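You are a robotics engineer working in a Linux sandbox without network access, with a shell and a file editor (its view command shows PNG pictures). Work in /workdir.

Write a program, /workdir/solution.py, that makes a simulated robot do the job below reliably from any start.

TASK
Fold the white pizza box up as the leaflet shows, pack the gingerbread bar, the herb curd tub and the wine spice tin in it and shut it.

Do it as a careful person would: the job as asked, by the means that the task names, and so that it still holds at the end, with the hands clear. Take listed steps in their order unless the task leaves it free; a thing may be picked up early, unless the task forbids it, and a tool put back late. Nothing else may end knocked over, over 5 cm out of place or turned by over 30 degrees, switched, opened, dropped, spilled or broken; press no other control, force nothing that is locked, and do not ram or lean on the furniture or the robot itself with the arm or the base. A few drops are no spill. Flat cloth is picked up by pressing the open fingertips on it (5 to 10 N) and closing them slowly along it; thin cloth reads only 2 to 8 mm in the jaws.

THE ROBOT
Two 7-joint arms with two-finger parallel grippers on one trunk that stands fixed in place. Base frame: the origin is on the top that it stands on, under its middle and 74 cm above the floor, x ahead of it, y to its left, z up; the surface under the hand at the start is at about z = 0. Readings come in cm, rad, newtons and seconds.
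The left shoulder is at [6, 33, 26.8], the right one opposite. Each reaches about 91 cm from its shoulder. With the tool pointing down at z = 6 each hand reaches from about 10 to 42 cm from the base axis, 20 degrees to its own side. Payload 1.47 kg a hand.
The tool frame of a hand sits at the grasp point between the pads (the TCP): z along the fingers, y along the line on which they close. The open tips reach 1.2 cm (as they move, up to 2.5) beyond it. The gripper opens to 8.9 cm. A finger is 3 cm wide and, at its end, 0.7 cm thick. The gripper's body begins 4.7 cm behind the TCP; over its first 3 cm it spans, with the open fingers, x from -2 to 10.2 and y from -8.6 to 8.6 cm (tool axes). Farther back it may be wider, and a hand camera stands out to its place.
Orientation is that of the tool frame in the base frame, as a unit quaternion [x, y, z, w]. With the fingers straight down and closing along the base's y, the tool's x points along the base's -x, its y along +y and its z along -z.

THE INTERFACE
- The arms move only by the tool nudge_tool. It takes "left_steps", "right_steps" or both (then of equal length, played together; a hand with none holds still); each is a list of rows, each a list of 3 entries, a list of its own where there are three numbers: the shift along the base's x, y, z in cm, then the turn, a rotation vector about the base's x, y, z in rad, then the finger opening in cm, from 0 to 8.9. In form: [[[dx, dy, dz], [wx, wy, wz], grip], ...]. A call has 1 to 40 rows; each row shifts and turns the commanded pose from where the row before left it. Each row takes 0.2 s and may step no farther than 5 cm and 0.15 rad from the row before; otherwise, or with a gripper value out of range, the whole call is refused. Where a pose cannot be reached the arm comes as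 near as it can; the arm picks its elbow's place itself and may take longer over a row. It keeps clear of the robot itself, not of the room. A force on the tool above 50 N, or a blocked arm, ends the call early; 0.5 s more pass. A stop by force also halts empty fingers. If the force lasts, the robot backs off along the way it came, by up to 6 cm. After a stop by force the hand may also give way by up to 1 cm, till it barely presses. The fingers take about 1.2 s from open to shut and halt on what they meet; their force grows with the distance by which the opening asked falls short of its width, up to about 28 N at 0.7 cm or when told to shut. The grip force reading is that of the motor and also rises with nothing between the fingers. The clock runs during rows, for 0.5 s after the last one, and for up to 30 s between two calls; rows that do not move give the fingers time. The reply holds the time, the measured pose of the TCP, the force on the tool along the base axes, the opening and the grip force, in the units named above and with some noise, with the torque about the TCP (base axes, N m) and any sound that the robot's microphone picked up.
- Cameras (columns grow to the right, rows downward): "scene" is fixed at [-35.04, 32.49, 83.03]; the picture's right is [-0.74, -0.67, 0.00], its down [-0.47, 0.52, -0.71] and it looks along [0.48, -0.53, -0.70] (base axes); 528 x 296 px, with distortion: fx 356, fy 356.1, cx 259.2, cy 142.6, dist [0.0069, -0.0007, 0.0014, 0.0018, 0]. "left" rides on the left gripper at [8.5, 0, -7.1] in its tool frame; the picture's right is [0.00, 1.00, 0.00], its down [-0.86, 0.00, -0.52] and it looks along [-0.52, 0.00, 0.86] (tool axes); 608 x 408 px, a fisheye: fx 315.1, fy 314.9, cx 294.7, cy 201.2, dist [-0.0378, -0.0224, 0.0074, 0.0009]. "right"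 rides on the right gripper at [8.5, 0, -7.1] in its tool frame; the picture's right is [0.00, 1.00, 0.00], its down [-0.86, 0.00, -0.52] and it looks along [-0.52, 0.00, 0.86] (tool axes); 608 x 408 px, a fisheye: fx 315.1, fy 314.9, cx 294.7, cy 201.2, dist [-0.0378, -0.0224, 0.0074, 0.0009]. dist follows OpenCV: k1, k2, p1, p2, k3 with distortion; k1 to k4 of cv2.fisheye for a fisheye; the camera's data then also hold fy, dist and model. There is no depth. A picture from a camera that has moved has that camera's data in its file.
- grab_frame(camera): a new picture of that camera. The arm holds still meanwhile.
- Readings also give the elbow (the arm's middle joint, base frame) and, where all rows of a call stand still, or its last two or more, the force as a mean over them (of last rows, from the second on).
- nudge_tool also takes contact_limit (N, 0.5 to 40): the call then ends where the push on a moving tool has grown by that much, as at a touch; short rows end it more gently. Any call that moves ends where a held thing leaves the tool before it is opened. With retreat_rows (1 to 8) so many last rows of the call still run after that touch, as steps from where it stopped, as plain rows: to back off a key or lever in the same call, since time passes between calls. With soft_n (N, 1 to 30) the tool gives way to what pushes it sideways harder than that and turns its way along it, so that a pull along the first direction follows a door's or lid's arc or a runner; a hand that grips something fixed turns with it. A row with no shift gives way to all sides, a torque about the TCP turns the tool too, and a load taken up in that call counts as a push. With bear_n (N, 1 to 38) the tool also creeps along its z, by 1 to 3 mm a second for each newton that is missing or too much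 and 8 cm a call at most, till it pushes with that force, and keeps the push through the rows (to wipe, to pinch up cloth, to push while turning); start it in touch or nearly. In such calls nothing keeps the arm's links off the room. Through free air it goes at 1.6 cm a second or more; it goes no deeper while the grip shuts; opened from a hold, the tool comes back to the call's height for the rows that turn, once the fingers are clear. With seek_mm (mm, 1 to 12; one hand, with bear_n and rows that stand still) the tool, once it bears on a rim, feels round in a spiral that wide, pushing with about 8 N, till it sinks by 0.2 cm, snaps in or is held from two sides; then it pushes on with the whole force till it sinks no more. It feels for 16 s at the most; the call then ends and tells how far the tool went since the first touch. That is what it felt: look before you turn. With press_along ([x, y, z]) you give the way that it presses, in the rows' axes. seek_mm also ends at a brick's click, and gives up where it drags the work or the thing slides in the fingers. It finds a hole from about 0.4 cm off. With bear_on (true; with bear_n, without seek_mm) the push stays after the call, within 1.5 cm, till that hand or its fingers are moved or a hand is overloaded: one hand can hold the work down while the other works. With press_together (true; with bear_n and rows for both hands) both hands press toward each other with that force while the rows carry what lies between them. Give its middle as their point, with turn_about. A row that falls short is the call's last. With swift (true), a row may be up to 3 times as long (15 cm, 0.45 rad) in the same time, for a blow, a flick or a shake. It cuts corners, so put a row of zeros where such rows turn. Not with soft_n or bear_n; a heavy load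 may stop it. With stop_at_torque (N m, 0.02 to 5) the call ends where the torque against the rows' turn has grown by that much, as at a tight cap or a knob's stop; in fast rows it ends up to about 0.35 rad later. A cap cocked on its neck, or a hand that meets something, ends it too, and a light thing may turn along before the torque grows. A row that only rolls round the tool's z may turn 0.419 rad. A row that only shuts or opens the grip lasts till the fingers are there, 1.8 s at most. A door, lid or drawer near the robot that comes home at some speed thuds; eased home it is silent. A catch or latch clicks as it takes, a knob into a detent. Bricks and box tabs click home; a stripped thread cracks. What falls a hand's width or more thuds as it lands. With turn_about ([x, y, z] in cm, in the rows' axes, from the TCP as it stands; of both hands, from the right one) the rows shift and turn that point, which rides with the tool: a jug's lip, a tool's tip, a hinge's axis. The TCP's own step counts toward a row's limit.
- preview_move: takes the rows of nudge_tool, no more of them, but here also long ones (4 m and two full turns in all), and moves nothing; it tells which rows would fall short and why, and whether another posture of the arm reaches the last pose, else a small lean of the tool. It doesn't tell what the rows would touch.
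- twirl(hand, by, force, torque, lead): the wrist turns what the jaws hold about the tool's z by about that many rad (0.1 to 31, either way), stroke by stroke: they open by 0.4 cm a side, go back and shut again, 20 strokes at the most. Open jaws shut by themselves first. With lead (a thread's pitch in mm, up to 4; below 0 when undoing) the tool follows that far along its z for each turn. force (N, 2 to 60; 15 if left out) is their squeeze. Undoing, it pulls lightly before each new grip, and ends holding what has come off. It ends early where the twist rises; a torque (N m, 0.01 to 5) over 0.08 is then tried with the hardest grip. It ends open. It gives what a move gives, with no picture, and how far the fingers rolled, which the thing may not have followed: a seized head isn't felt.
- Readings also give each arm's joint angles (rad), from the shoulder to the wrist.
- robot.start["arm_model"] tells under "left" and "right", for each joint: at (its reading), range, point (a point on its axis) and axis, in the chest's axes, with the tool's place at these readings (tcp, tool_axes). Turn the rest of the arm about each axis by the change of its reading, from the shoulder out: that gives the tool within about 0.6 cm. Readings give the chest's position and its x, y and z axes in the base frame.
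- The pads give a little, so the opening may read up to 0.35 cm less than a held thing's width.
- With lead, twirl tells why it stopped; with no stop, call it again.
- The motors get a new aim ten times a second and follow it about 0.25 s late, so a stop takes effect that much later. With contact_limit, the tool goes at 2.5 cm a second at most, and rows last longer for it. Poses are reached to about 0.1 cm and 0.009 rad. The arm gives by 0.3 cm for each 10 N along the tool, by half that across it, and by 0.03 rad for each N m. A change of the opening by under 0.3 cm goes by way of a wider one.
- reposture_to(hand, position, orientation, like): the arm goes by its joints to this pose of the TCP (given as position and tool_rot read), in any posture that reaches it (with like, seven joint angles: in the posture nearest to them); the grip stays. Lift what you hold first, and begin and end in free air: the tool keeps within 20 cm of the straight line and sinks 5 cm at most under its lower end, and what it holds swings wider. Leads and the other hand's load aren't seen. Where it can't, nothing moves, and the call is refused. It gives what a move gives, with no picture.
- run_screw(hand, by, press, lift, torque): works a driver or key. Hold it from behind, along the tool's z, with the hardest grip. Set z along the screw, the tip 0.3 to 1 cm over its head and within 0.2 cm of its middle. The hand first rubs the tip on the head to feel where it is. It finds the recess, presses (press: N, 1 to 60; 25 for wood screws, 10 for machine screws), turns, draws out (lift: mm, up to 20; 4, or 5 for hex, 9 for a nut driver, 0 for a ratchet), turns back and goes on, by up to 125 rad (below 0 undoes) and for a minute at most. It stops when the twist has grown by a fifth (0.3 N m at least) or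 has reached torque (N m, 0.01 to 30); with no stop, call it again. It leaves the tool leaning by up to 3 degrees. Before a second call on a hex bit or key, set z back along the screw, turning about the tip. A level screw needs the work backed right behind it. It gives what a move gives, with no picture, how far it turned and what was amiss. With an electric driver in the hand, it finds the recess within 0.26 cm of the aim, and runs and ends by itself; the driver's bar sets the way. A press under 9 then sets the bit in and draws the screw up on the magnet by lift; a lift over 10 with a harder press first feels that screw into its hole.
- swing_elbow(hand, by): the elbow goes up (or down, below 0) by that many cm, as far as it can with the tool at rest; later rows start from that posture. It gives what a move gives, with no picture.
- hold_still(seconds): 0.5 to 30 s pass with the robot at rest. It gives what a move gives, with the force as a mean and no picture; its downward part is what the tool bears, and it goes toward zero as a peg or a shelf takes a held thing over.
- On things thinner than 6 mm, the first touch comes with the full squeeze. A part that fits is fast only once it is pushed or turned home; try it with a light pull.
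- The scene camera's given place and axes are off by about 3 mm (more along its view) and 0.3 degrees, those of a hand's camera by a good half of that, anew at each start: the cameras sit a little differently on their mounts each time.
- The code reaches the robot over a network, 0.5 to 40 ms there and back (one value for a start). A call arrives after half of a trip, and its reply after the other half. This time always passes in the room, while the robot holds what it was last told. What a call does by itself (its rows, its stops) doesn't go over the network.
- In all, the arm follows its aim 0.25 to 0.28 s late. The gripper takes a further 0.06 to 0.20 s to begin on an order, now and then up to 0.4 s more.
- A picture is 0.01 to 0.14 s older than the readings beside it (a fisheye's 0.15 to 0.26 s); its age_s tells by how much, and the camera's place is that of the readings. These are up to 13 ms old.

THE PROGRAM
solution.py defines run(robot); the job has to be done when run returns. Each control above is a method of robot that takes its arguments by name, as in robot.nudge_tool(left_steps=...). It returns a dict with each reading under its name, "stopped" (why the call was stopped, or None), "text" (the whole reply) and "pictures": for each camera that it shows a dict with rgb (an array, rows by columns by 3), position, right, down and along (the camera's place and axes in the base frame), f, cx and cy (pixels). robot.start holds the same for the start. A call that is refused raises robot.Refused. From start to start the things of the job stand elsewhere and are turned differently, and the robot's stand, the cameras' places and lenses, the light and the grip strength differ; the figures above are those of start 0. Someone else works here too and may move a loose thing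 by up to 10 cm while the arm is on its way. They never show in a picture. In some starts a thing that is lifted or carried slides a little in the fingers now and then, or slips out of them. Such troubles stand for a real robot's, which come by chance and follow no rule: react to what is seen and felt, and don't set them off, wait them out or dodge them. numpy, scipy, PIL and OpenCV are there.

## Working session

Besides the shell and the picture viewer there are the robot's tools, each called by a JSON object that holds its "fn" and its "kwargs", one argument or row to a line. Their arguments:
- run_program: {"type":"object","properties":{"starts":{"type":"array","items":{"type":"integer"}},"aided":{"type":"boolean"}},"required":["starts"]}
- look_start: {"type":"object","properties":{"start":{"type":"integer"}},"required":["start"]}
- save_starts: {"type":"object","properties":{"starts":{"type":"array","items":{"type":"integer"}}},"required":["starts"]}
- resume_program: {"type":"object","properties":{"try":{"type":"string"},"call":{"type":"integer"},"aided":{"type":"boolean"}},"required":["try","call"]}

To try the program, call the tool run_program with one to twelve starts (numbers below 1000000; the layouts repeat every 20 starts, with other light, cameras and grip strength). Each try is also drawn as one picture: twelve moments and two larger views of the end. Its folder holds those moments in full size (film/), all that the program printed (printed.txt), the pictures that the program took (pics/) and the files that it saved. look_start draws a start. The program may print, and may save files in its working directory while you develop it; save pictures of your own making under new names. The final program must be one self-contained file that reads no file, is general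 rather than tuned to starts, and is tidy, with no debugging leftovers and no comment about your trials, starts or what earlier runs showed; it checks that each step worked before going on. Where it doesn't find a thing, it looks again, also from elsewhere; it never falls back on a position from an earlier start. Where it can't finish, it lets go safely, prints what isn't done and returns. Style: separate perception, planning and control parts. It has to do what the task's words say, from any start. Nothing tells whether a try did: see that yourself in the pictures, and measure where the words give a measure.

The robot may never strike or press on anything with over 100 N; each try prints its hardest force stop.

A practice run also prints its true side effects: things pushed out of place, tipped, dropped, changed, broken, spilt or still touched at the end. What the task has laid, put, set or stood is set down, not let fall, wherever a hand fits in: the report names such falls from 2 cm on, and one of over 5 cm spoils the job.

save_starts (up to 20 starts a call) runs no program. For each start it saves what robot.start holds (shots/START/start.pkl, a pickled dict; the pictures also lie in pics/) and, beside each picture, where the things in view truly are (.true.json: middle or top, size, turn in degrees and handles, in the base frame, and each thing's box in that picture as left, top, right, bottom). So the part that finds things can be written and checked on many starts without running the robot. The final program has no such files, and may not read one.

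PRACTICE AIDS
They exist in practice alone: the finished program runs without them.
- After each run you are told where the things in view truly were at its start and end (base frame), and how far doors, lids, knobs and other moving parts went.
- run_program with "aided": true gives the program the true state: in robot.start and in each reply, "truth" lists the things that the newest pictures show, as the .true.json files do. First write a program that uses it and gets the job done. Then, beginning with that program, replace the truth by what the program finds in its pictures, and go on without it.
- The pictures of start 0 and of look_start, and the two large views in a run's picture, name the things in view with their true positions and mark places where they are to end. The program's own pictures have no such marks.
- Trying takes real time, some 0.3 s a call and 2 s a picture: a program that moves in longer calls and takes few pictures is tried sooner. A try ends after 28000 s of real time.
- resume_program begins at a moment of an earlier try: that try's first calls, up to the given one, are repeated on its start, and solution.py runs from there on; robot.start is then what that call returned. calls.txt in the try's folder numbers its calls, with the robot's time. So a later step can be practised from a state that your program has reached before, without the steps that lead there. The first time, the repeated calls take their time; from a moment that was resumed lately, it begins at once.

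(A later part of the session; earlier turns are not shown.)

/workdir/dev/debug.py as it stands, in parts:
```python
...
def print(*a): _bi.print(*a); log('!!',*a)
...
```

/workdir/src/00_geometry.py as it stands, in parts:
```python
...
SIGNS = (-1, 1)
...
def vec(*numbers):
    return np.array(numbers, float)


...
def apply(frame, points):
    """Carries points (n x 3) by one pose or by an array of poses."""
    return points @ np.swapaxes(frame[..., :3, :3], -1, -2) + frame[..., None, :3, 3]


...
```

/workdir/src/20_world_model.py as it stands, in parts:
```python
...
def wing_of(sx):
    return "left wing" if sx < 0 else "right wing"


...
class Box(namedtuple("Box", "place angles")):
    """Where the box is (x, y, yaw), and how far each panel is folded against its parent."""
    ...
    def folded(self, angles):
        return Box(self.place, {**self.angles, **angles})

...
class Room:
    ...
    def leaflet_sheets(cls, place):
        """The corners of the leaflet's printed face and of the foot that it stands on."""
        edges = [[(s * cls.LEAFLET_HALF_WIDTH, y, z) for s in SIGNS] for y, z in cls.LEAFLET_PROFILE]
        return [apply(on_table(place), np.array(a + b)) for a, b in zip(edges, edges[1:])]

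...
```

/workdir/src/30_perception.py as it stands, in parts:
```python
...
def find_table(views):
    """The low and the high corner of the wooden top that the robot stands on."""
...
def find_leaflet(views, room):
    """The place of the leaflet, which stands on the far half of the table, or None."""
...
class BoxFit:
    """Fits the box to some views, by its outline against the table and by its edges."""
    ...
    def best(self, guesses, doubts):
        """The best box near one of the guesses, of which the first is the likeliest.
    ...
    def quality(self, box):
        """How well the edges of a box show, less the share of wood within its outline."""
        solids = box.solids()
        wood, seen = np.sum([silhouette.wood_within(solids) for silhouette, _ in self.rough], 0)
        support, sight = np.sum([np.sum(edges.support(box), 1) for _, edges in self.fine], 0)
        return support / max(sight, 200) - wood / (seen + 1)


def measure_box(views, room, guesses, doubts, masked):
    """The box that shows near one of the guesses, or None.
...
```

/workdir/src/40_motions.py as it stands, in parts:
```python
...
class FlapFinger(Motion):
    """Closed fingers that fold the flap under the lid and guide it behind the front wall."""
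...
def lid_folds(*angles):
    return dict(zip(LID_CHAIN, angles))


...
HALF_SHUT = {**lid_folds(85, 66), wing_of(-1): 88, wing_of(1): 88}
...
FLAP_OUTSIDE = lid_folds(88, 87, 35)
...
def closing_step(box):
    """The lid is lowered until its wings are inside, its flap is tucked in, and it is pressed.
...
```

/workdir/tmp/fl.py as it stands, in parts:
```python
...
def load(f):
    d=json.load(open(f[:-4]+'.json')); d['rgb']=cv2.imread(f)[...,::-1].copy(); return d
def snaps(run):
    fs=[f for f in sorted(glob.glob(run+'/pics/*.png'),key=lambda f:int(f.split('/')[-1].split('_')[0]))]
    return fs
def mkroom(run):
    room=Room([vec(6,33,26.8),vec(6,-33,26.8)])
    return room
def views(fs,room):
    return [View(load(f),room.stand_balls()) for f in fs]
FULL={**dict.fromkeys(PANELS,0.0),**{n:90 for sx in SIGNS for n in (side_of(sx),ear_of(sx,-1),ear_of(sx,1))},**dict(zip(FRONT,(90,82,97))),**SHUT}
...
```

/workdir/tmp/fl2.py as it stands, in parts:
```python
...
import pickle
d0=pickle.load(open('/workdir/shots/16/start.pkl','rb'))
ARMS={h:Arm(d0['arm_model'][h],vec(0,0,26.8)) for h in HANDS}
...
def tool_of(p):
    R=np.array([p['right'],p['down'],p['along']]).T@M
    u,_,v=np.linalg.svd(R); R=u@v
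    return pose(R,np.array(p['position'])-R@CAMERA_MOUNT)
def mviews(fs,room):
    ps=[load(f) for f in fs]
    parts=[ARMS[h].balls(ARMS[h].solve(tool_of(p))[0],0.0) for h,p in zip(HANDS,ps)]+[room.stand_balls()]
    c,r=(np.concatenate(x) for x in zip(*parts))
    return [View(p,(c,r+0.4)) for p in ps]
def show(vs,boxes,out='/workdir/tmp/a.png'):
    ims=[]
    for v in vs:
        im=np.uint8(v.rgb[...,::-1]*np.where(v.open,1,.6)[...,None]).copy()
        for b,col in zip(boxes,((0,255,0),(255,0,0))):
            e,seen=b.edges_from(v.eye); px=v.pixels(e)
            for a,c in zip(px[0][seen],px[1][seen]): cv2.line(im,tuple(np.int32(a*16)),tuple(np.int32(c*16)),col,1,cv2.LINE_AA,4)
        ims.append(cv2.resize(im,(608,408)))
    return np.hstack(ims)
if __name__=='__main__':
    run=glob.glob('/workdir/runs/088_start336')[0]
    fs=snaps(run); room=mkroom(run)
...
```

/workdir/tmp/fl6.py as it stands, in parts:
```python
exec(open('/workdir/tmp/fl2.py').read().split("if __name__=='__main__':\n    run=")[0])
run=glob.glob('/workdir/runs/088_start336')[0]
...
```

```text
truly, at the start (base frame, cm): white pizza box middle [18.3, -12.9, 0.2], turned 165.0 degrees; gingerbread bar middle [13.7, -58.9, 1.0], turned 37.0 degrees; white pizza box inside top [18.2, -13.1, 0.3], turned 165.0 degrees; herb curd tub middle [24.3, 19.4, 1.3], turned 50.0 degrees; wine spice tin middle [7.0, 9.4, 1.1], turned 8.0 degrees; leaflet middle [45.9, -15.6, 13.3], turned -97.0 degrees; white pizza box left front ear middle [31.4, -4.7, 0.2], turned to -0.0 degrees (shut 90.0, open 0.0); white pizza box left side middle [28.5, -15.6, 0.2], turned to 0.0 degrees (shut 90.0, open 0.0); white pizza box wall top middle [21.8, 0.4, 0.2], turned to -0.0 degrees (shut 90.0, open 0.0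); white pizza box front wall middle [21.1, -2.2, 0.2], turned to -0.0 degrees (shut 90.0, open 0.0); white pizza box inner wall middle [22.5, 3.0, 0.2], turned to 0.0 degrees (shut 90.0, open 0.0); white pizza box left lid wing middle [22.0, -36.6, 0.2], turned to 0.0 degrees (shut 90.0, open 0.0); white pizza box left back ear middle [25.7, -26.3, 0.2], turned to 0.0 degrees (shut 90.0, open 0.0); white pizza box right front ear middle [10.9, 0.6, 0.2], turned to -0.0 degrees (shut 90.0, open 0.0); white pizza box back wall middle [15.5, -23.6, 0.2], turned to -0.0 degrees (shut 90.0, open 0.0); white pizza box lid flap middle [10.2, -43.6, 0.2], turned to 0.0 degrees (shut 90.0, open 0.0)
truly, at the end (base frame, cm): white pizza box inside top [26.5, 2.5, 0.3], turned -180.0 degrees; white pizza box wall top middle [26.5, 11.0, 5.0], turned to 82.6 degrees (shut 90.0, open 0.0); white pizza box lid flap middle [26.5, 10.3, 3.2], turned to 89.8 degrees (shut 90.0, open 0.0); white pizza box front wall middle [26.5, 11.3, 2.6], turned to 89.4 degrees (shut 90.0, open 0.0); white pizza box inner wall middle [26.5, 10.6, 2.7], turned to 96.5 degrees (shut 90.0, open 0.0); white pizza box lid middle [26.5, 2.1, 5.0], turned to 90.2 degrees (shut 90.0, open 0.0); leaflet middle [45.9, -15.6, 13.3], turned -97.0 degrees; white pizza box back wall middle [26.5, -6.0, 2.6], turned to 89.2 degrees (shut 90.0, open 0.0); white pizza box right lid wing middle [18.7, 2.4, 3.2], turned to 87.7 degrees (shut 90.0, open 0.0); white pizza box right side middle [18.3, 2.6, 2.6], turned to 89.6 degrees (shut 90.0, open 0.0); white pizza box left side middle [34.6, 2.7, 2.6], turned to 89.8 degrees (shut 90.0, open 0.0)
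truly, parts that move: white pizza box left front ear turns from 90 (shut) to 0 (open) degrees: -0 at the start, -78.8 to 162.5 on the way, 89.6 at the end; white pizza box left side turns from 90 (shut) to 0 (open) degrees: 0 at the start, 0 to 161.4 on the way, 89.8 at the end; white pizza box wall top turns from 90 (shut) to 0 (open) degrees: -0 at the start, -0 to 97.4 on the way, 82.6 at the end; white pizza box front wall turns from 90 (shut) to 0 (open) degrees: -0 at the start, -0 to 89.9 on the way, 89.4 at the end; white pizza box inner wall turns from 90 (shut) to 0 (open) degrees: 0 at the start, 0 to 107.1 on the way, 96.5 at the end; white pizza box left lid wing turns from 90 (shut) to 0 (open) degrees: 0 at the start, 0 to 125.6 on the way, 87.7 at the end; white pizza box left back ear turns from 90 (shut) to 0 (open) degrees: 0 at the start, -78.9 to 158.3 on the way, 89.5 at the end; white pizza box right front ear turns from 90 (shut) to 0 (open) degrees: -0 at the start, -78.5 to 160 on the way, 89.6 at the end

start 412: the program ran to its end; ended at 1178 s after 659 calls; force stops 0; side effects: none; picture: runs/089_start412/film.png
truly, at the start (base frame, cm): white pizza box middle [15.7, -13.1, 0.2], turned -170.0 degrees; gingerbread bar middle [19.6, -63.2, 1.0], turned 105.0 degrees; white pizza box inside top [15.7, -13.2, 0.3], turned -170.0 degrees; herb curd tub middle [11.2, 11.8, 1.3], turned -131.0 degrees; wine spice tin middle [39.7, 9.8, 1.1], turned 177.0 degrees; leaflet middle [48.0, -26.2, 13.3], turned -90.0 degrees; white pizza box left lid wing middle [29.1, -32.9, 0.2], turned to 0.0 degrees (shut 90.0, open 0.0); white pizza box lid flap middle [21.4, -44.3, 0.2], turned to 0.0 degrees (shut 90.0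, open 0.0); white pizza box left front ear middle [24.1, -0.1, 0.2], turned to -0.0 degrees (shut 90.0, open 0.0); white pizza box left side middle [26.1, -11.2, 0.2], turned to 0.0 degrees (shut 90.0, open 0.0); white pizza box lid middle [19.6, -34.3, 0.2], turned to 0.0 degrees (shut 90.0, open 0.0); white pizza box left back ear middle [28.1, -22.0, 0.2], turned to 0.0 degrees (shut 90.0, open 0.0); white pizza box right lid wing middle [10.2, -36.4, 0.2], turned to 0.0 degrees (shut 90.0, open 0.0); white pizza box back wall middle [17.7, -24.0, 0.2], turned to -0.0 degrees (shut 90.0, open 0.0); white pizza box front wall middle [13.7, -2.2, 0.2], turned to -0.0 degrees (shut 90.0, open 0.0); white pizza box wall top middle [13.2, 0.5, 0.2], turned to -0.0 degrees (shut 90.0, open 0.0)
truly, at the end (base frame, cm): white pizza box inside top [27.3, -2.0, 0.3], turned 170.0 degrees; white pizza box wall top middle [28.8, 6.4, 5.0], turned to 81.5 degrees (shut 90.0, open 0.0); leaflet middle [48.0, -26.2, 13.3], turned -90.0 degrees; white pizza box lid flap middle [28.7, 5.7, 3.2], turned to 91.4 degrees (shut 90.0, open 0.0); white pizza box front wall middle [28.9, 6.7, 2.6], turned to 89.5 degrees (shut 90.0, open 0.0); white pizza box back wall middle [25.8, -10.3, 2.6], turned to 90.5 degrees (shut 90.0, open 0.0); white pizza box inner wall middle [28.8, 6.0, 2.7], turned to 97.5 degrees (shut 90.0, open 0.0); white pizza box lid middle [27.3, -2.3, 5.0], turned to 88.8 degrees (shut 90.0, open 0.0); white pizza box right lid wing middle [19.7, -0.6, 3.2], turned to 87.6 degrees (shut 90.0, open 0.0); white pizza box left side middle [35.4, -3.3, 2.6], turned to 89.1 degrees (shut 90.0, open 0.0); white pizza box right side middle [19.3, -0.4, 2.6], turned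 to 89.1 degrees (shut 90.0, open 0.0)
truly, parts that move: white pizza box left lid wing turns from 90 (shut) to 0 (open) degrees: 0 at the start, 0 to 125.1 on the way, 87.4 at the end; white pizza box lid flap turns from 90 (shut) to 0 (open) degrees: 0 at the start, -9.1 to 131.4 on the way, 91.4 at the end; white pizza box left front ear turns from 90 (shut) to 0 (open) degrees: -0 at the start, -78.8 to 160.4 on the way, 89.6 at the end; white pizza box left side turns from 90 (shut) to 0 (open) degrees: 0 at the start, 0 to 161.1 on the way, 89.1 at the end; white pizza box lid turns from 90 (shut) to 0 (open) degrees: 0 at the start, -1.5 to 88.8 on the way, 88.8 at the end; white pizza box left back ear turns from 90 (shut) to 0 (open) degrees: 0 at the start, -78.8 to 161.8 on the way, 90 at the end; white pizza box right lid wing turns from 90 (shut) to 0 (open) degrees: 0 at the start, 0 to 123.9 on the way, 87.6 at the end; white pizza box back wall turns from 90 (shut) to 0 (open) degrees: -0 at the start, -2.7 to 90.5 on the way, 90.5 at the end

start 413: the program ran to its end; ended at 1198 s after 674 calls; force stops 0; side effects: none; picture: runs/089_start413/film.png
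truly, at the start (base frame, cm): white pizza box middle [19.1, 12.8, 0.2], turned -178.0 degrees; gingerbread bar middle [31.0, -40.8, 1.0], turned -171.0 degrees; white pizza box inside top [19.1, 12.7, 0.3], turned -178.0 degrees; herb curd tub middle [17.6, 39.7, 1.3], turned 80.0 degrees; wine spice tin middle [44.2, 28.0, 1.1], turned -83.0 degrees; leaflet middle [46.5, -6.1, 13.3], turned -85.0 degrees; white pizza box left lid wing middle [29.2, -8.9, 0.2], turned to 0.0 degrees (shut 90.0, open 0.0); white pizza box left back ear middle [29.9, 2.1, 0.2], turned to 0.0 degrees (shut 90.0, open 0.0); white pizza box lid middle [19.7, -8.8, 0.2], turned to 0.0 degrees (shut 90.0, open 0.0); white pizza box left side middle [29.7, 13.1, 0.2], turned to 0.0 degrees (shut 90.0, open 0.0); white pizza box back wall middle [19.4, 1.8, 0.2], turned to -0.0 degrees (shut 90.0, open 0.0); white pizza box left front ear middle [29.3, 24.3, 0.2], turned to -0.0 degrees (shut 90.0, open 0.0); white pizza box lid flap middle [19.9, -18.9, 0.2], turned to 0.0 degrees (shut 90.0, open 0.0); white pizza box inner wall middle [18.7, 29.3, 0.2], turned to 0.0 degrees (shut 90.0, open 0.0); white pizza box wall top middle [18.7, 26.6, 0.2], turned to -0.0 degrees (shut 90.0, open 0.0); white pizza box right lid wing middle [10.1, -9.4, 0.2], turned to 0.0 degrees (shut 90.0, open 0.0)
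truly, at the end (base frame, cm): white pizza box wall top middle [24.5, 19.4, 5.0], turned to 81.0 degrees (shut 90.0, open 0.0); white pizza box front wall middle [24.5, 19.7, 2.6], turned to 89.5 degrees (shut 90.0, open 0.0); white pizza box lid flap middle [24.4, 18.6, 3.1], turned to 88.6 degrees (shut 90.0, open 0.0); white pizza box inner wall middle [24.5, 19.0, 2.7], turned to 98.1 degrees (shut 90.0, open 0.0); white pizza box lid middle [24.4, 10.4, 5.0], turned to 91.2 degrees (shut 90.0, open 0.0); white pizza box back wall middle [24.3, 2.3, 2.6], turned to 88.4 degrees (shut 90.0, open 0.0); leaflet middle [46.5, -6.1, 13.3], turned -85.0 degrees; white pizza box right lid wing middle [16.6, 10.8, 3.1], turned to 87.8 degrees (shut 90.0, open 0.0); white pizza box right side middle [16.2, 11.1, 2.6], turned to 89.8 degrees (shut 90.0, open 0.0); white pizza box left side middle [32.5, 10.9, 2.6], turned to 89.6 degrees (shut 90.0, open 0.0)
truly, parts that move: white pizza box left lid wing turns from 90 (shut) to 0 (open) degrees: 0 at the start, 0 to 124.1 on the way, 87.7 at the end; white pizza box left back ear turns from 90 (shut) to 0 (open) degrees: 0 at the start, -78.9 to 158.5 on the way, 89.4 at the end; white pizza box lid turns from 90 (shut) to 0 (open) degrees: 0 at the start, -1.5 to 91.2 on the way, 91.2 at the end; white pizza box left side turns from 90 (shut) to 0 (open) degrees: 0 at the start, 0 to 161.4 on the way, 89.6 at the end; white pizza box back wall turns from 90 (shut) to 0 (open) degrees: -0 at the start, -2.6 to 90.5 on the way, 88.4 at the end; white pizza box left front ear turns from 90 (shut) to 0 (open) degrees: -0 at the start, -78.9 to 165.6 on the way, 89.6 at the end; white pizza box lid flap turns from 90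 (shut) to 0 (open) degrees: 0 at the start, -9.1 to 128.2 on the way, 88.6 at the end; white pizza box inner wall turns from 90 (shut) to 0 (open) degrees: 0 at the start, 0 to 108.8 on the way, 98.1 at the end
Could not pack the herb curd tub, as the herb curd tub has been moved.

start 414: the program ran to its end; ended at 1428 s after 769 calls; force stops 0; side effects: none; picture: runs/089_start414/film.png
truly, at the start (base frame, cm): white pizza box middle [19.8, -13.2, 0.2], turned 169.0 degrees; gingerbread bar middle [6.9, -63.0, 1.0], turned 144.0 degrees; white pizza box inside top [19.8, -13.4, 0.3], turned 169.0 degrees; herb curd tub middle [15.8, 15.4, 1.3], turned 174.0 degrees; wine spice tin middle [33.8, 23.0, 1.1], turned -142.0 degrees; leaflet middle [46.7, -8.8, 13.3], turned -80.0 degrees; white pizza box left front ear middle [32.4, -4.2, 0.2], turned to -0.0 degrees (shut 90.0, open 0.0); white pizza box left side middle [30.2, -15.3, 0.2], turned to 0.0 degrees (shut 90.0, open 0.0); white pizza box left lid wing middle [24.9, -36.6, 0.2], turned to 0.0 degrees (shut 90.0, open 0.0); white pizza box inner wall middle [23.1, 3.0, 0.2], turned to 0.0 degrees (shut 90.0, open 0.0); white pizza box wall top middle [22.5, 0.3, 0.2], turned to -0.0 degrees (shut 90.0, open 0.0); white pizza box front wall middle [22.0, -2.4, 0.2], turned to -0.0 degrees (shut 90.0, open 0.0); white pizza box left back ear middle [28.0, -26.1, 0.2], turned to 0.0 degrees (shut 90.0, open 0.0)
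truly, at the end (base frame, cm): white pizza box wall top middle [24.0, 17.4, 5.0], turned to 81.9 degrees (shut 90.0, open 0.0); white pizza box lid flap middle [24.2, 16.6, 3.2], turned to 89.5 degrees (shut 90.0, open 0.0); white pizza box front wall middle [24.0, 17.7, 2.6], turned to 89.5 degrees (shut 90.0, open 0.0); white pizza box inner wall middle [24.1, 17.0, 2.7], turned to 97.2 degrees (shut 90.0, open 0.0); white pizza box lid middle [25.6, 8.6, 5.0], turned to 90.4 degrees (shut 90.0, open 0.0); white pizza box back wall middle [27.0, 0.6, 2.6], turned to 89.0 degrees (shut 90.0, open 0.0); leaflet middle [46.8, -8.8, 13.3], turned -80.0 degrees; white pizza box right lid wing middle [17.9, 7.5, 3.2], turned to 87.8 degrees (shut 90.0, open 0.0); white pizza box left side middle [33.6, 10.6, 2.6], turned to 89.1 degrees (shut 90.0, open 0.0); white pizza box right side middle [17.5, 7.7, 2.6], turned to 89.7 degrees (shut 90.0, open 0.0)
truly, parts that move: white pizza box left front ear turns from 90 (shut) to 0 (open) degrees: -0 at the start, -78.9 to 161.4 on the way, 89.6 at the end; white pizza box left side turns from 90 (shut) to 0 (open) degrees: 0 at the start, 0 to 161.3 on the way, 89.1 at the end; white pizza box left lid wing turns from 90 (shut) to 0 (open) degrees: 0 at the start, 0 to 123.5 on the way, 87.4 at the end; white pizza box inner wall turns from 90 (shut) to 0 (open) degrees: 0 at the start, 0 to 109.4 on the way, 97.2 at the end; white pizza box wall top turns from 90 (shut) to 0 (open) degrees: -0 at the start, -0 to 97.2 on the way, 81.9 at the end; white pizza box front wall turns from 90 (shut) to 0 (open) degrees: -0 at the start, -0 to 90.4 on the way, 89.5 at the end; white pizza box left back ear turns from 90 (shut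) to 0 (open) degrees: 0 at the start, -78.8 to 157.8 on the way, 89.5 at the end; white pizza box right front ear turns from 90 (shut) to 0 (open) degrees: -0 at the start, -78.2 to 161 on the way, 89.6 at the end
Could not fold in the right back ear, as the load slipped out of the fingers.
Could not pack the wine spice tin, as the fingers did not close on the wine spice tin.

start 415: the program ran to its end; ended at 1671 s after 921 calls; force stops 0; side effects: none; picture: runs/089_start415/film.png
truly, at the start (base frame, cm): white pizza box middle [12.1, -15.9, 0.2], turned -177.0 degrees; gingerbread bar middle [24.2, -55.0, 1.0], turned 142.0 degrees; white pizza box inside top [12.1, -16.1, 0.3], turned -177.0 degrees; herb curd tub middle [24.0, 20.5, 1.3], turned 103.0 degrees; wine spice tin middle [23.3, 12.0, 1.1], turned -163.0 degrees; leaflet middle [42.8, -24.2, 13.3], turned -85.0 degrees; white pizza box left front ear middle [22.0, -4.1, 0.2], turned to -0.0 degrees (shut 90.0, open 0.0); white pizza box left lid wing middle [22.9, -37.2, 0.2], turned to 0.0 degrees (shut 90.0, open 0.0); white pizza box left side middle [22.6, -15.3, 0.2], turned to 0.0 degrees (shut 90.0, open 0.0); white pizza box lid flap middle [13.9, -47.5, 0.2], turned to 0.0 degrees (shut 90.0, open 0.0); white pizza box left back ear middle [23.2, -26.3, 0.2], turned to 0.0 degrees (shut 90.0, open 0.0); white pizza box lid middle [13.3, -37.5, 0.2], turned to 0.0 degrees (shut 90.0, open 0.0); white pizza box front wall middle [11.4, -4.8, 0.2], turned to -0.0 degrees (shut 90.0, open 0.0); white pizza box wall top middle [11.3, -2.1, 0.2], turned to -0.0 degrees (shut 90.0, open 0.0); white pizza box inner wall middle [11.1, 0.6, 0.2], turned to 0.0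 degrees (shut 90.0, open 0.0)
truly, at the end (base frame, cm): white pizza box lid flap middle [34.8, 43.4, 4.9], turned to 43.0 degrees (shut 90.0, open 0.0); white pizza box wall top middle [34.8, 42.6, 5.0], turned to 81.4 degrees (shut 90.0, open 0.0); white pizza box front wall middle [34.8, 42.9, 2.6], turned to 89.5 degrees (shut 90.0, open 0.0); white pizza box back wall middle [34.6, 25.6, 2.6], turned to 89.9 degrees (shut 90.0, open 0.0); white pizza box lid middle [34.7, 33.7, 5.6], turned to 85.9 degrees (shut 90.0, open 0.0); white pizza box right side middle [26.5, 34.4, 2.6], turned to 89.4 degrees (shut 90.0, open 0.0); white pizza box left side middle [42.9, 34.2, 2.6], turned to 89.0 degrees (shut 90.0, open 0.0); wooden follower middle [20.0, 73.0, 2.0], turned -90.0 degrees; pressing bar middle [28.0, 74.0, 0.8], turned -88.0 degrees; herb cheese middle [10.0, 71.7, 3.1], turned -90.0 degrees
truly, parts that move: white pizza box left front ear turns from 90 (shut) to 0 (open) degrees: -0 at the start, -78.8 to 162.3 on the way, 89.6 at the end; white pizza box left lid wing turns from 90 (shut) to 0 (open) degrees: 0 at the start, 0 to 125.3 on the way, 87.5 at the end; white pizza box left side turns from 90 (shut) to 0 (open) degrees: 0 at the start, 0 to 161.6 on the way, 89 at the end; white pizza box lid flap turns from 90 (shut) to 0 (open) degrees: 0 at the start, -9.9 to 111 on the way, 43 at the end; white pizza box left back ear turns from 90 (shut) to 0 (open) degrees: 0 at the start, -78.8 to 161.2 on the way, 89.6 at the end; white pizza box lid turns from 90 (shut) to 0 (open) degrees: 0 at the start, -1.5 to 87 on the way, 85.9 at the end; white pizza box front wall turns from 90 (shut) to 0 (open) degrees: -0 at the start, -0 to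 90.6 on the way, 89.5 at the end; white pizza box wall top turns from 90 (shut) to 0 (open) degrees: -0 at the start, -0.2 to 97.3 on the way, 81.4 at the end
Stopped, as tucking the lid in does not succeed. Not done: tucking the lid in, pressing the lid shut.

start 416: the program ran to its end; ended at 1732 s after 915 calls; force stops 0; side effects: none; picture: runs/089_start416/film.png
truly, at the start (base frame, cm): white pizza box middle [14.2, 15.1, 0.2], turned 163.0 degrees; gingerbread bar middle [16.2, -23.5, 1.0], turned 6.0 degrees; white pizza box inside top [14.2, 14.9, 0.3], turned 163.0 degrees; herb curd tub middle [38.8, 29.8, 1.3], turned -42.0 degrees; wine spice tin middle [29.6, 45.1, 1.1], turned 87.0 degrees; leaflet middle [43.5, 0.2, 13.3], turned -103.0 degrees; white pizza box left side middle [24.3, 12.0, 0.2], turned to 0.0 degrees (shut 90.0, open 0.0); white pizza box left front ear middle [27.6, 22.7, 0.2], turned to -0.0 degrees (shut 90.0, open 0.0); white pizza box left back ear middle [21.1, 1.4, 0.2], turned to 0.0 degrees (shut 90.0, open 0.0); white pizza box front wall middle [17.4, 25.7, 0.2], turned to -0.0 degrees (shut 90.0, open 0.0); white pizza box wall top middle [18.2, 28.3, 0.2], turned to -0.0 degrees (shut 90.0, open 0.0); white pizza box left lid wing middle [17.0, -8.7, 0.2], turned to 0.0 degrees (shut 90.0, open 0.0); white pizza box inner wall middle [19.0, 30.9, 0.2], turned to 0.0 degrees (shut 90.0, open 0.0); white pizza box back wall middle [11.0, 4.5, 0.2], turned to -0.0 degrees (shut 90.0, open 0.0)
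truly, at the end (base frame, cm): leaflet middle [43.6, -0.1, 13.3], turned -103.0 degrees; white pizza box wall top middle [22.4, 23.9, 5.0], turned to 82.4 degrees (shut 90.0, open 0.0); white pizza box lid middle [22.1, 15.0, 5.1], turned to 90.1 degrees (shut 90.0, open 0.0); white pizza box lid flap middle [22.4, 23.1, 3.3], turned to 89.7 degrees (shut 90.0, open 0.0); white pizza box back wall middle [21.8, 6.9, 2.6], turned to 89.0 degrees (shut 90.0, open 0.0); white pizza box front wall middle [22.5, 24.2, 2.6], turned to 89.4 degrees (shut 90.0, open 0.0); white pizza box inner wall middle [22.4, 23.5, 2.7], turned to 96.7 degrees (shut 90.0, open 0.0); white pizza box left side middle [30.3, 15.3, 2.6], turned to 89.1 degrees (shut 90.0, open 0.0); white pizza box right lid wing middle [14.4, 15.6, 3.2], turned to 87.7 degrees (shut 90.0, open 0.0); white pizza box right side middle [14.0, 15.8, 2.6], turned to 89.5 degrees (shut 90.0, open 0.0)
truly, parts that move: white pizza box left side turns from 90 (shut) to 0 (open) degrees: 0 at the start, 0 to 160.9 on the way, 89.1 at the end; white pizza box left front ear turns from 90 (shut) to 0 (open) degrees: -0 at the start, -78.1 to 165.7 on the way, 89.6 at the end; white pizza box left back ear turns from 90 (shut) to 0 (open) degrees: 0 at the start, -78.1 to 159 on the way, 89.5 at the end; white pizza box front wall turns from 90 (shut) to 0 (open) degrees: -0 at the start, -0 to 90 on the way, 89.4 at the end; white pizza box wall top turns from 90 (shut) to 0 (open) degrees: -0 at the start, -0 to 97.1 on the way, 82.4 at the end; white pizza box left lid wing turns from 90 (shut) to 0 (open) degrees: 0 at the start, 0 to 124.4 on the way, 87.5 at the end; white pizza box inner wall turns from 90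 (shut) to 0 (open) degrees: 0 at the start, 0 to 108.1 on the way, 96.7 at the end; white pizza box back wall turns from 90 (shut) to 0 (open) degrees: -0 at the start, -2.6 to 90.5 on the way, 89 at the end
Could not lift the right side, as the fingers did not close on the herb curd tub.

start 417: the program ran to its end; ended at 1285 s after 710 calls; force stops 0; side effects: none; picture: runs/089_start417/film.png
truly, at the start (base frame, cm): white pizza box middle [21.7, 3.0, 0.2], turned 161.0 degrees; gingerbread bar middle [20.9, -34.7, 1.0], turned -160.0 degrees; white pizza box inside top [21.6, 2.9, 0.3], turned 161.0 degrees; herb curd tub middle [20.2, 30.1, 1.3], turned -141.0 degrees; wine spice tin middle [36.4, 32.5, 1.1], turned 21.0 degrees; leaflet middle [47.4, -6.3, 13.3], turned -92.0 degrees; white pizza box left side middle [31.7, -0.4, 0.2], turned to 0.0 degrees (shut 90.0, open 0.0); white pizza box inner wall middle [27.0, 18.7, 0.2], turned to 0.0 degrees (shut 90.0, open 0.0); white pizza box left back ear middle [28.1, -10.8, 0.2], turned to 0.0 degrees (shut 90.0, open 0.0); white pizza box wall top middle [26.1, 16.1, 0.2], turned to -0.0 degrees (shut 90.0, open 0.0); white pizza box left front ear middle [35.3, 10.3, 0.2], turned to -0.0 degrees (shut 90.0, open 0.0); white pizza box front wall middle [25.2, 13.5, 0.2], turned to -0.0 degrees (shut 90.0, open 0.0); white pizza box back wall middle [18.1, -7.5, 0.2], turned to -0.0 degrees (shut 90.0, open 0.0); white pizza box left lid wing middle [23.7, -20.8, 0.2], turned to 0.0 degrees (shut 90.0, open 0.0); white pizza box right front ear middle [15.3, 17.1, 0.2], turned to -0.0 degrees (shut 90.0, open 0.0); white pizza box lid middle [14.7, -17.4, 0.2], turned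 to 0.0 degrees (shut 90.0, open 0.0)
truly, at the end (base frame, cm): white pizza box wall top middle [26.2, 11.5, 5.0], turned to 81.9 degrees (shut 90.0, open 0.0); white pizza box lid flap middle [26.2, 10.8, 3.3], turned to 91.1 degrees (shut 90.0, open 0.0); white pizza box front wall middle [26.2, 11.8, 2.6], turned to 89.5 degrees (shut 90.0, open 0.0); white pizza box inner wall middle [26.2, 11.1, 2.7], turned to 97.2 degrees (shut 90.0, open 0.0); white pizza box lid middle [26.4, 2.7, 5.1], turned to 88.9 degrees (shut 90.0, open 0.0); white pizza box back wall middle [26.6, -5.5, 2.6], turned to 90.0 degrees (shut 90.0, open 0.0); leaflet middle [47.4, -6.3, 13.3], turned -92.0 degrees; white pizza box right lid wing middle [18.6, 2.8, 3.3], turned to 87.6 degrees (shut 90.0, open 0.0); white pizza box left side middle [34.6, 3.4, 2.6], turned to 89.1 degrees (shut 90.0, open 0.0); white pizza box right side middle [18.2, 2.9, 2.6], turned to 89.1 degrees (shut 90.0, open 0.0)
truly, parts that move: white pizza box left side turns from 90 (shut) to 0 (open) degrees: 0 at the start, 0 to 161.4 on the way, 89.1 at the end; white pizza box inner wall turns from 90 (shut) to 0 (open) degrees: 0 at the start, 0 to 105.7 on the way, 97.2 at the end; white pizza box left back ear turns from 90 (shut) to 0 (open) degrees: 0 at the start, -78.9 to 160.8 on the way, 89.6 at the end; white pizza box wall top turns from 90 (shut) to 0 (open) degrees: -0 at the start, -0 to 97.1 on the way, 81.9 at the end; white pizza box left front ear turns from 90 (shut) to 0 (open) degrees: -0 at the start, -78.8 to 159.4 on the way, 89.6 at the end; white pizza box front wall turns from 90 (shut) to 0 (open) degrees: -0 at the start, -0 to 90.6 on the way, 89.5 at the end; white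 pizza box back wall turns from 90 (shut) to 0 (open) degrees: -0 at the start, -0.3 to 90.5 on the way, 90 at the end; white pizza box left lid wing turns from 90 (shut) to 0 (open) degrees: 0 at the start, 0 to 125.1 on the way, 87.5 at the end
Could not pack the gingerbread bar, as the load slipped out of the fingers.

start 418: the program ran to its end; ended at 1436 s after 803 calls; force stops 0; side effects: none; picture: runs/089_start418/film.png
truly, at the start (base frame, cm): white pizza box middle [20.0, 7.0, 0.2], turned 174.0 degrees; gingerbread bar middle [37.7, -39.9, 1.0], turned 103.0 degrees; white pizza box inside top [20.0, 6.9, 0.3], turned 174.0 degrees; herb curd tub middle [28.0, 43.2, 1.3], turned 167.0 degrees; wine spice tin middle [23.1, 32.3, 1.1], turned -30.0 degrees; leaflet middle [45.4, -3.9, 13.3], turned -84.0 degrees; white pizza box left back ear middle [29.5, -4.9, 0.2], turned to 0.0 degrees (shut 90.0, open 0.0); white pizza box left side middle [30.6, 6.0, 0.2], turned to 0.0 degrees (shut 90.0, open 0.0); white pizza box left lid wing middle [27.4, -15.7, 0.2], turned to 0.0 degrees (shut 90.0, open 0.0); white pizza box left front ear middle [31.6, 17.2, 0.2], turned to -0.0 degrees (shut 90.0, open 0.0); white pizza box back wall middle [19.0, -4.0, 0.2], turned to -0.0 degrees (shut 90.0, open 0.0); white pizza box lid middle [17.9, -14.5, 0.2], turned to 0.0 degrees (shut 90.0, open 0.0); white pizza box front wall middle [21.1, 18.1, 0.2], turned to -0.0 degrees (shut 90.0, open 0.0); white pizza box wall top middle [21.4, 20.8, 0.2], turned to -0.0 degrees (shut 90.0, open 0.0); white pizza box inner wall middle [21.6, 23.5, 0.2], turned to 0.0 degrees (shut 90.0, open 0.0); white pizza box lid flap middle [17.0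, -24.5, 0.2], turned to 0.0 degrees (shut 90.0, open 0.0)
truly, at the end (base frame, cm): white pizza box right lid wing middle [22.3, -23.1, 3.1], turned to 87.7 degrees (shut 90.0, open 0.0); white pizza box left lid wing middle [16.7, -8.7, 3.1], turned to 87.6 degrees (shut 90.0, open 0.0); white pizza box right side middle [22.2, -23.6, 2.6], turned to 89.6 degrees (shut 90.0, open 0.0); white pizza box left side middle [16.2, -8.4, 2.6], turned to 89.1 degrees (shut 90.0, open 0.0); white pizza box lid middle [19.8, -15.8, 5.0], turned to 91.6 degrees (shut 90.0, open 0.0); white pizza box wall top middle [11.4, -19.1, 5.0], turned to 82.3 degrees (shut 90.0, open 0.0); white pizza box lid flap middle [12.2, -18.8, 3.1], turned to 88.1 degrees (shut 90.0, open 0.0); white pizza box inner wall middle [11.8, -18.9, 2.7], turned to 96.8 degrees (shut 90.0, open 0.0); white pizza box front wall middle [11.1, -19.2, 2.6], turned to 89.4 degrees (shut 90.0, open 0.0); white pizza box back wall middle [27.4, -12.8, 2.6], turned to 88.0 degrees (shut 90.0, open 0.0)
truly, parts that move: white pizza box left back ear turns from 90 (shut) to 0 (open) degrees: 0 at the start, -78.9 to 158.3 on the way, 89.4 at the end; white pizza box left side turns from 90 (shut) to 0 (open) degrees: 0 at the start, 0 to 161.2 on the way, 89.1 at the end; white pizza box left lid wing turns from 90 (shut) to 0 (open) degrees: 0 at the start, 0 to 124.9 on the way, 87.6 at the end; white pizza box left front ear turns from 90 (shut) to 0 (open) degrees: -0 at the start, -78.9 to 164.1 on the way, 89.6 at the end; white pizza box back wall turns from 90 (shut) to 0 (open) degrees: -0 at the start, -2.6 to 90.5 on the way, 88 at the end; white pizza box lid turns from 90 (shut) to 0 (open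) degrees: 0 at the start, -1.4 to 91.6 on the way, 91.6 at the end; white pizza box front wall turns from 90 (shut) to 0 (open) degrees: -0 at the start, -0 to 90.4 on the way, 89.4 at the end; white pizza box wall top turns from 90 (shut) to 0 (open) degrees: -0 at the start, -0 to 97.5 on the way, 82.3 at the end

start 419: the program ran to its end; ended at 1216 s after 686 calls; force stops 0; side effects: none; picture: runs/089_start419/film.png
truly, at the start (base frame, cm): white pizza box middle [18.1, -10.5, 0.2], turned -172.0 degrees; gingerbread bar middle [17.8, -55.7, 1.0], turned -16.0 degrees; white pizza box inside top [18.1, -10.6, 0.3], turned -172.0 degrees; herb curd tub middle [15.7, 18.2, 1.3], turned -135.0 degrees; wine spice tin middle [38.1, 0.9, 1.1], turned 35.0 degrees; leaflet middle [44.3, -27.0, 13.3], turned -97.0 degrees; white pizza box left side middle [28.5, -9.0, 0.2], turned to 0.0 degrees (shut 90.0, open 0.0); white pizza box left front ear middle [27.0, 2.1, 0.2], turned to -0.0 degrees (shut 90.0, open 0.0); white pizza box left back ear middle [30.0, -19.9, 0.2], turned to 0.0 degrees (shut 90.0, open 0.0); white pizza box lid flap middle [22.4, -41.9, 0.2], turned to 0.0 degrees (shut 90.0, open 0.0); white pizza box left lid wing middle [30.6, -30.9, 0.2], turned to 0.0 degrees (shut 90.0, open 0.0); white pizza box front wall middle [16.5, 0.5, 0.2], turned to -0.0 degrees (shut 90.0, open 0.0); white pizza box back wall middle [19.6, -21.4, 0.2], turned to -0.0 degrees (shut 90.0, open 0.0); white pizza box lid middle [21.0, -31.9, 0.2], turned to 0.0 degrees (shut 90.0, open 0.0); white pizza box wall top middle [16.2, 3.2, 0.2], turned to -0.0 degrees (shut 90.0, open 0.0); white pizza box inner wall middle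 [15.8, 5.9, 0.2], turned to 0.0 degrees (shut 90.0, open 0.0)
truly, at the end (base frame, cm): white pizza box right lid wing middle [32.1, 8.1, 3.2], turned to 87.6 degrees (shut 90.0, open 0.0); white pizza box lid middle [32.2, 15.9, 5.1], turned to 90.2 degrees (shut 90.0, open 0.0); white pizza box left lid wing middle [31.6, 23.7, 3.2], turned to 87.8 degrees (shut 90.0, open 0.0); white pizza box right side middle [31.9, 7.7, 2.6], turned to 89.2 degrees (shut 90.0, open 0.0); white pizza box left side middle [31.4, 24.0, 2.6], turned to 89.8 degrees (shut 90.0, open 0.0); white pizza box wall top middle [23.3, 15.6, 5.0], turned to 82.0 degrees (shut 90.0, open 0.0); white pizza box lid flap middle [24.0, 15.6, 3.2], turned to 89.7 degrees (shut 90.0, open 0.0); white pizza box inner wall middle [23.7, 15.6, 2.7], turned to 97.1 degrees (shut 90.0, open 0.0); white pizza box front wall middle [23.0, 15.6, 2.6], turned to 89.5 degrees (shut 90.0, open 0.0); white pizza box back wall middle [40.3, 16.2, 2.6], turned to 89.1 degrees (shut 90.0, open 0.0)
truly, parts that move: white pizza box left side turns from 90 (shut) to 0 (open) degrees: 0 at the start, 0 to 161.2 on the way, 89.8 at the end; white pizza box left front ear turns from 90 (shut) to 0 (open) degrees: -0 at the start, -78.9 to 159.4 on the way, 89.6 at the end; white pizza box left back ear turns from 90 (shut) to 0 (open) degrees: 0 at the start, -78.8 to 158.5 on the way, 89.5 at the end; white pizza box lid flap turns from 90 (shut) to 0 (open) degrees: 0 at the start, -9.9 to 123.6 on the way, 89.7 at the end; white pizza box left lid wing turns from 90 (shut) to 0 (open) degrees: 0 at the start, 0 to 125 on the way, 87.8 at the end; white pizza box front wall turns from 90 (shut) to 0 (open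) degrees: -0 at the start, -0 to 90 on the way, 89.5 at the end; white pizza box back wall turns from 90 (shut) to 0 (open) degrees: -0 at the start, -5.9 to 90.5 on the way, 89.1 at the end; white pizza box lid turns from 90 (shut) to 0 (open) degrees: 0 at the start, -1.5 to 90.2 on the way, 90.2 at the end
```

```bash
cd /workdir && awk '{printf "%s:%s ", $1, substr($4,1,3)}' runs/089_start415/calls.txt | tr ' ' '\n' | sed -n 690,800p | tr '\n' ' '; python3 - <<'EOF'
import glob
run='/workdir/runs/089_start415'
calls=[int(l.split()[0]) for l in open(run+'/calls.txt') if 'grab_frame' in l]
print(calls[-66::3])
EOF
```

```text
690:gra 691:hol 692:gra 693:nud 694:nud 695:nud 696:nud 697:hol 698:gra 699:gra 700:gra 701:nud 702:nud 703:nud 704:hol 705:gra 706:rep 707:nud 708:rep 709:hol 710:gra 711:gra 712:gra 713:rep 714:nud 715:hol 716:gra 717:gra 718:gra 719:nud 720:nud 721:nud 722:nud 723:nud 724:rep 725:rep 726:nud 727:hol 728:gra 729:gra 730:gra 731:rep 732:nud 733:hol 734:gra 735:gra 736:gra 737:hol 738:gra 739:nud 740:nud 741:nud 742:nud 743:hol 744:gra 745:gra 746:gra 747:nud 748:nud 749:nud 750:hol 751:gra 752:rep 753:nud 754:nud 755:hol 756:gra 757:gra 758:gra 759:rep 760:rep 761:hol 762:gra 763:gra 764:gra 765:nud 766:nud 767:nud 768:nud 769:nud 770:nud 771:nud 772:nud 773:nud 774:rep 775:nud 776:rep 777:hol 778:gra 779:gra 780:gra 781:rep 782:rep 783:hol 784:gra 785:gra 786:gra 787:nud 788:nud 789:nud 790:nud 791:nud 792:nud 793:nud 794:nud 795:nud 796:rep 797:rep 798:hol 799:gra 800:gra [712, 718, 730, 736, 745, 756, 762, 778, 784, 799, 805, 819, 825, 839, 845, 859, 865, 879, 885, 899, 905, 919]
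```

View /workdir/runs/089_start415/film.png

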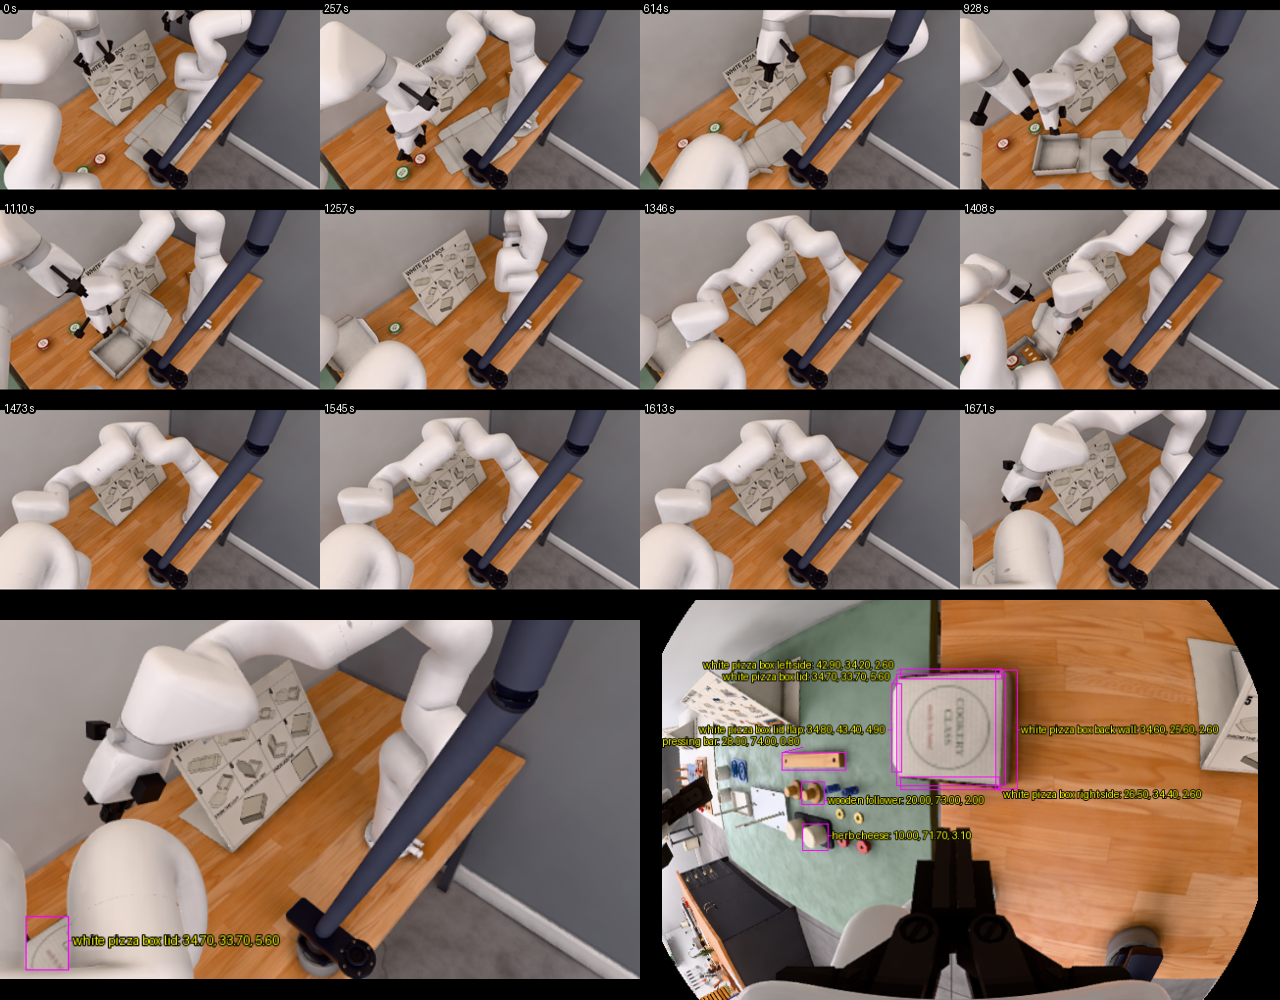

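```bash
cd /workdir && cat > tmp/fl7.py <<'EOF'
exec(open('/workdir/tmp/fl2.py').read().split("if __name__=='__main__':\n    run=")[0].replace('shots/16','shots/15'))
run='/workdir/runs/089_start415'
fs=snaps(run); room=mkroom(run)
calls=[int(l.split()[0]) for l in open(run+'/calls.txt') if 'grab_frame' in l]
at=lambda c:fs[3+calls.index(c):6+calls.index(c)]
room.table=find_table(views(fs[:3],room)+mviews(fs[3:6],room)); print(room.table)
room.leaflet=find_leaflet(mviews(fs[3:6],room),room); MK=room.leaflet_sheets(room.leaflet)
rows=[]
box=Box(vec(34.7,34.2,179),FULL)
for c,g,d in ((756,[Box(vec(34.7+a,34.2+b,179),{**FULL,**lid_folds(31,16,58),wing_of(1):64,wing_of(-1):64}) for a,b in ((0,0),(0,-3))],lid_folds(8,8,8)),
   (778,[box.folded({**HALF_SHUT,'flap':58})],lid_folds(8,12,12)),(784,[box.folded({**HALF_SHUT,'flap':58})],lid_folds(8,12,12)),(799,[box.folded(FLAP_OUTSIDE)],lid_folds(4,6,8))):
    vs=mviews(at(c),room); fit=BoxFit(vs,room,g,MK); b=fit.best(g,d); print(c,b.place,np.array(b.stance),b.ajar,round(fit.quality(b),2))
    rows.append(show(vs,[b]))
    if c==756: pre=b
    if c==778:
        st=closing_step(pre); m=measure_box(vs,room,[pre.folded(o) for o in st.outcomes],st.doubts,MK); print('  program',m and (m.place,np.array(m.stance)))
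    if c==784:
      for f in at(c)[:2]:
        T=np.linalg.inv(box.frame)@tool_of(load(f)); print(f[-14:],'tip',apply(T,vec(0,0,2.44)[None]),'z',T[:3,2]*10,'x',T[:3,0]*10)
for l in (-20,-10,0,10,20):
    print(l,[apply(FlapFinger(s*X,l,22).keys[0].pose,vec(0,0,2.44)[None]) for s in SIGNS])
cv2.imwrite('/workdir/tmp/a.png',cv2.resize(np.vstack(rows),None,fx=.9,fy=.9))
EOF
time python3 tmp/fl7.py; sed -n 762,800p runs/089_start415/calls.txt | tr '\n' ';'
```

```text
(array([ -7., -81.]), array([62., 38.]))
756 [ 34.2  23.8 179.8] [30. 17. 55.] 133.0 0.32
778 [ 34.7  35.3 179.2] [101.   68.5  58. ] 10.5 0.07
  program (array([ 34.3,  26.1, 178. ]), array([17. , 59. , 40.5]))
784 [ 34.6  35.6 179.2] [87.  65.5 51. ] 27.5 0.09
s/815_left.png tip [[-11.7  22.4  17.2]] z [ 0.9  2.1 -9.7] x [-10.    0.4  -0.9]
/816_right.png tip [[12.9 22.1 17. ]] z [-1.7  0.  -9.9] x [-9.9  0.2  1.7]
799 [ 34.3  32.5 179.5] [88.5 81.5 47. ] 10.0 0.43
-20 [array([[  0. , -11. ,  13.7]]), array([[  0. , -11. ,  13.7]])]
-10 [array([[  0. , -11. ,  13.7]]), array([[  0. , -11. ,  13.7]])]
0 [array([[  0. , -11. ,  13.7]]), array([[  0. , -11. ,  13.7]])]
10 [array([[ -0. , -11. ,  13.7]]), array([[ -0. , -11. ,  13.7]])]
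20 [array([[ -0. , -11. ,  13.7]]), array([[ -0. , -11. ,  13.7]])]
762 1407.8 s grab_frame;763 1407.9 s grab_frame;764 1407.9 s grab_frame;765 1410.8 s nudge_tool;766 1412.9 s nudge_tool;767 1414.2 s nudge_tool;768 1415.6 s nudge_tool;769 1417.0 s nudge_tool;770 1418.3 s nudge_tool;771 1419.6 s nudge_tool;772 1421.7 s nudge_tool;773 1422.8 s nudge_tool;774 1426.2 s reposture_to;775 1427.7 s nudge_tool;776 1429.7 s reposture_to;777 1430.7 s hold_still;778 1430.7 s grab_frame;779 1430.7 s grab_frame;780 1430.7 s grab_frame;781 1438.2 s reposture_to;782 1439.7 s reposture_to;783 1440.7 s hold_still;784 1440.7 s grab_frame;785 1440.7 s grab_frame;786 1440.8 s grab_frame;787 1444.7 s nudge_tool;788 1446.8 s nudge_tool;789 1448.1 s nudge_tool;790 1449.4 s nudge_tool;791 1450.8 s nudge_tool;792 1452.2 s nudge_tool;793 1453.5 s nudge_tool;794 1455.6 s nudge_tool;795 1456.7 s nudge_tool;796 1458.7 s reposture_to;797 1460.6 s reposture_to;798 1461.6 s hold_still;799 1461.6 s grab_frame;800 1461.6 s grab_frame;
real	0m10.974s
user	0m10.957s
sys	0m0.148s
```

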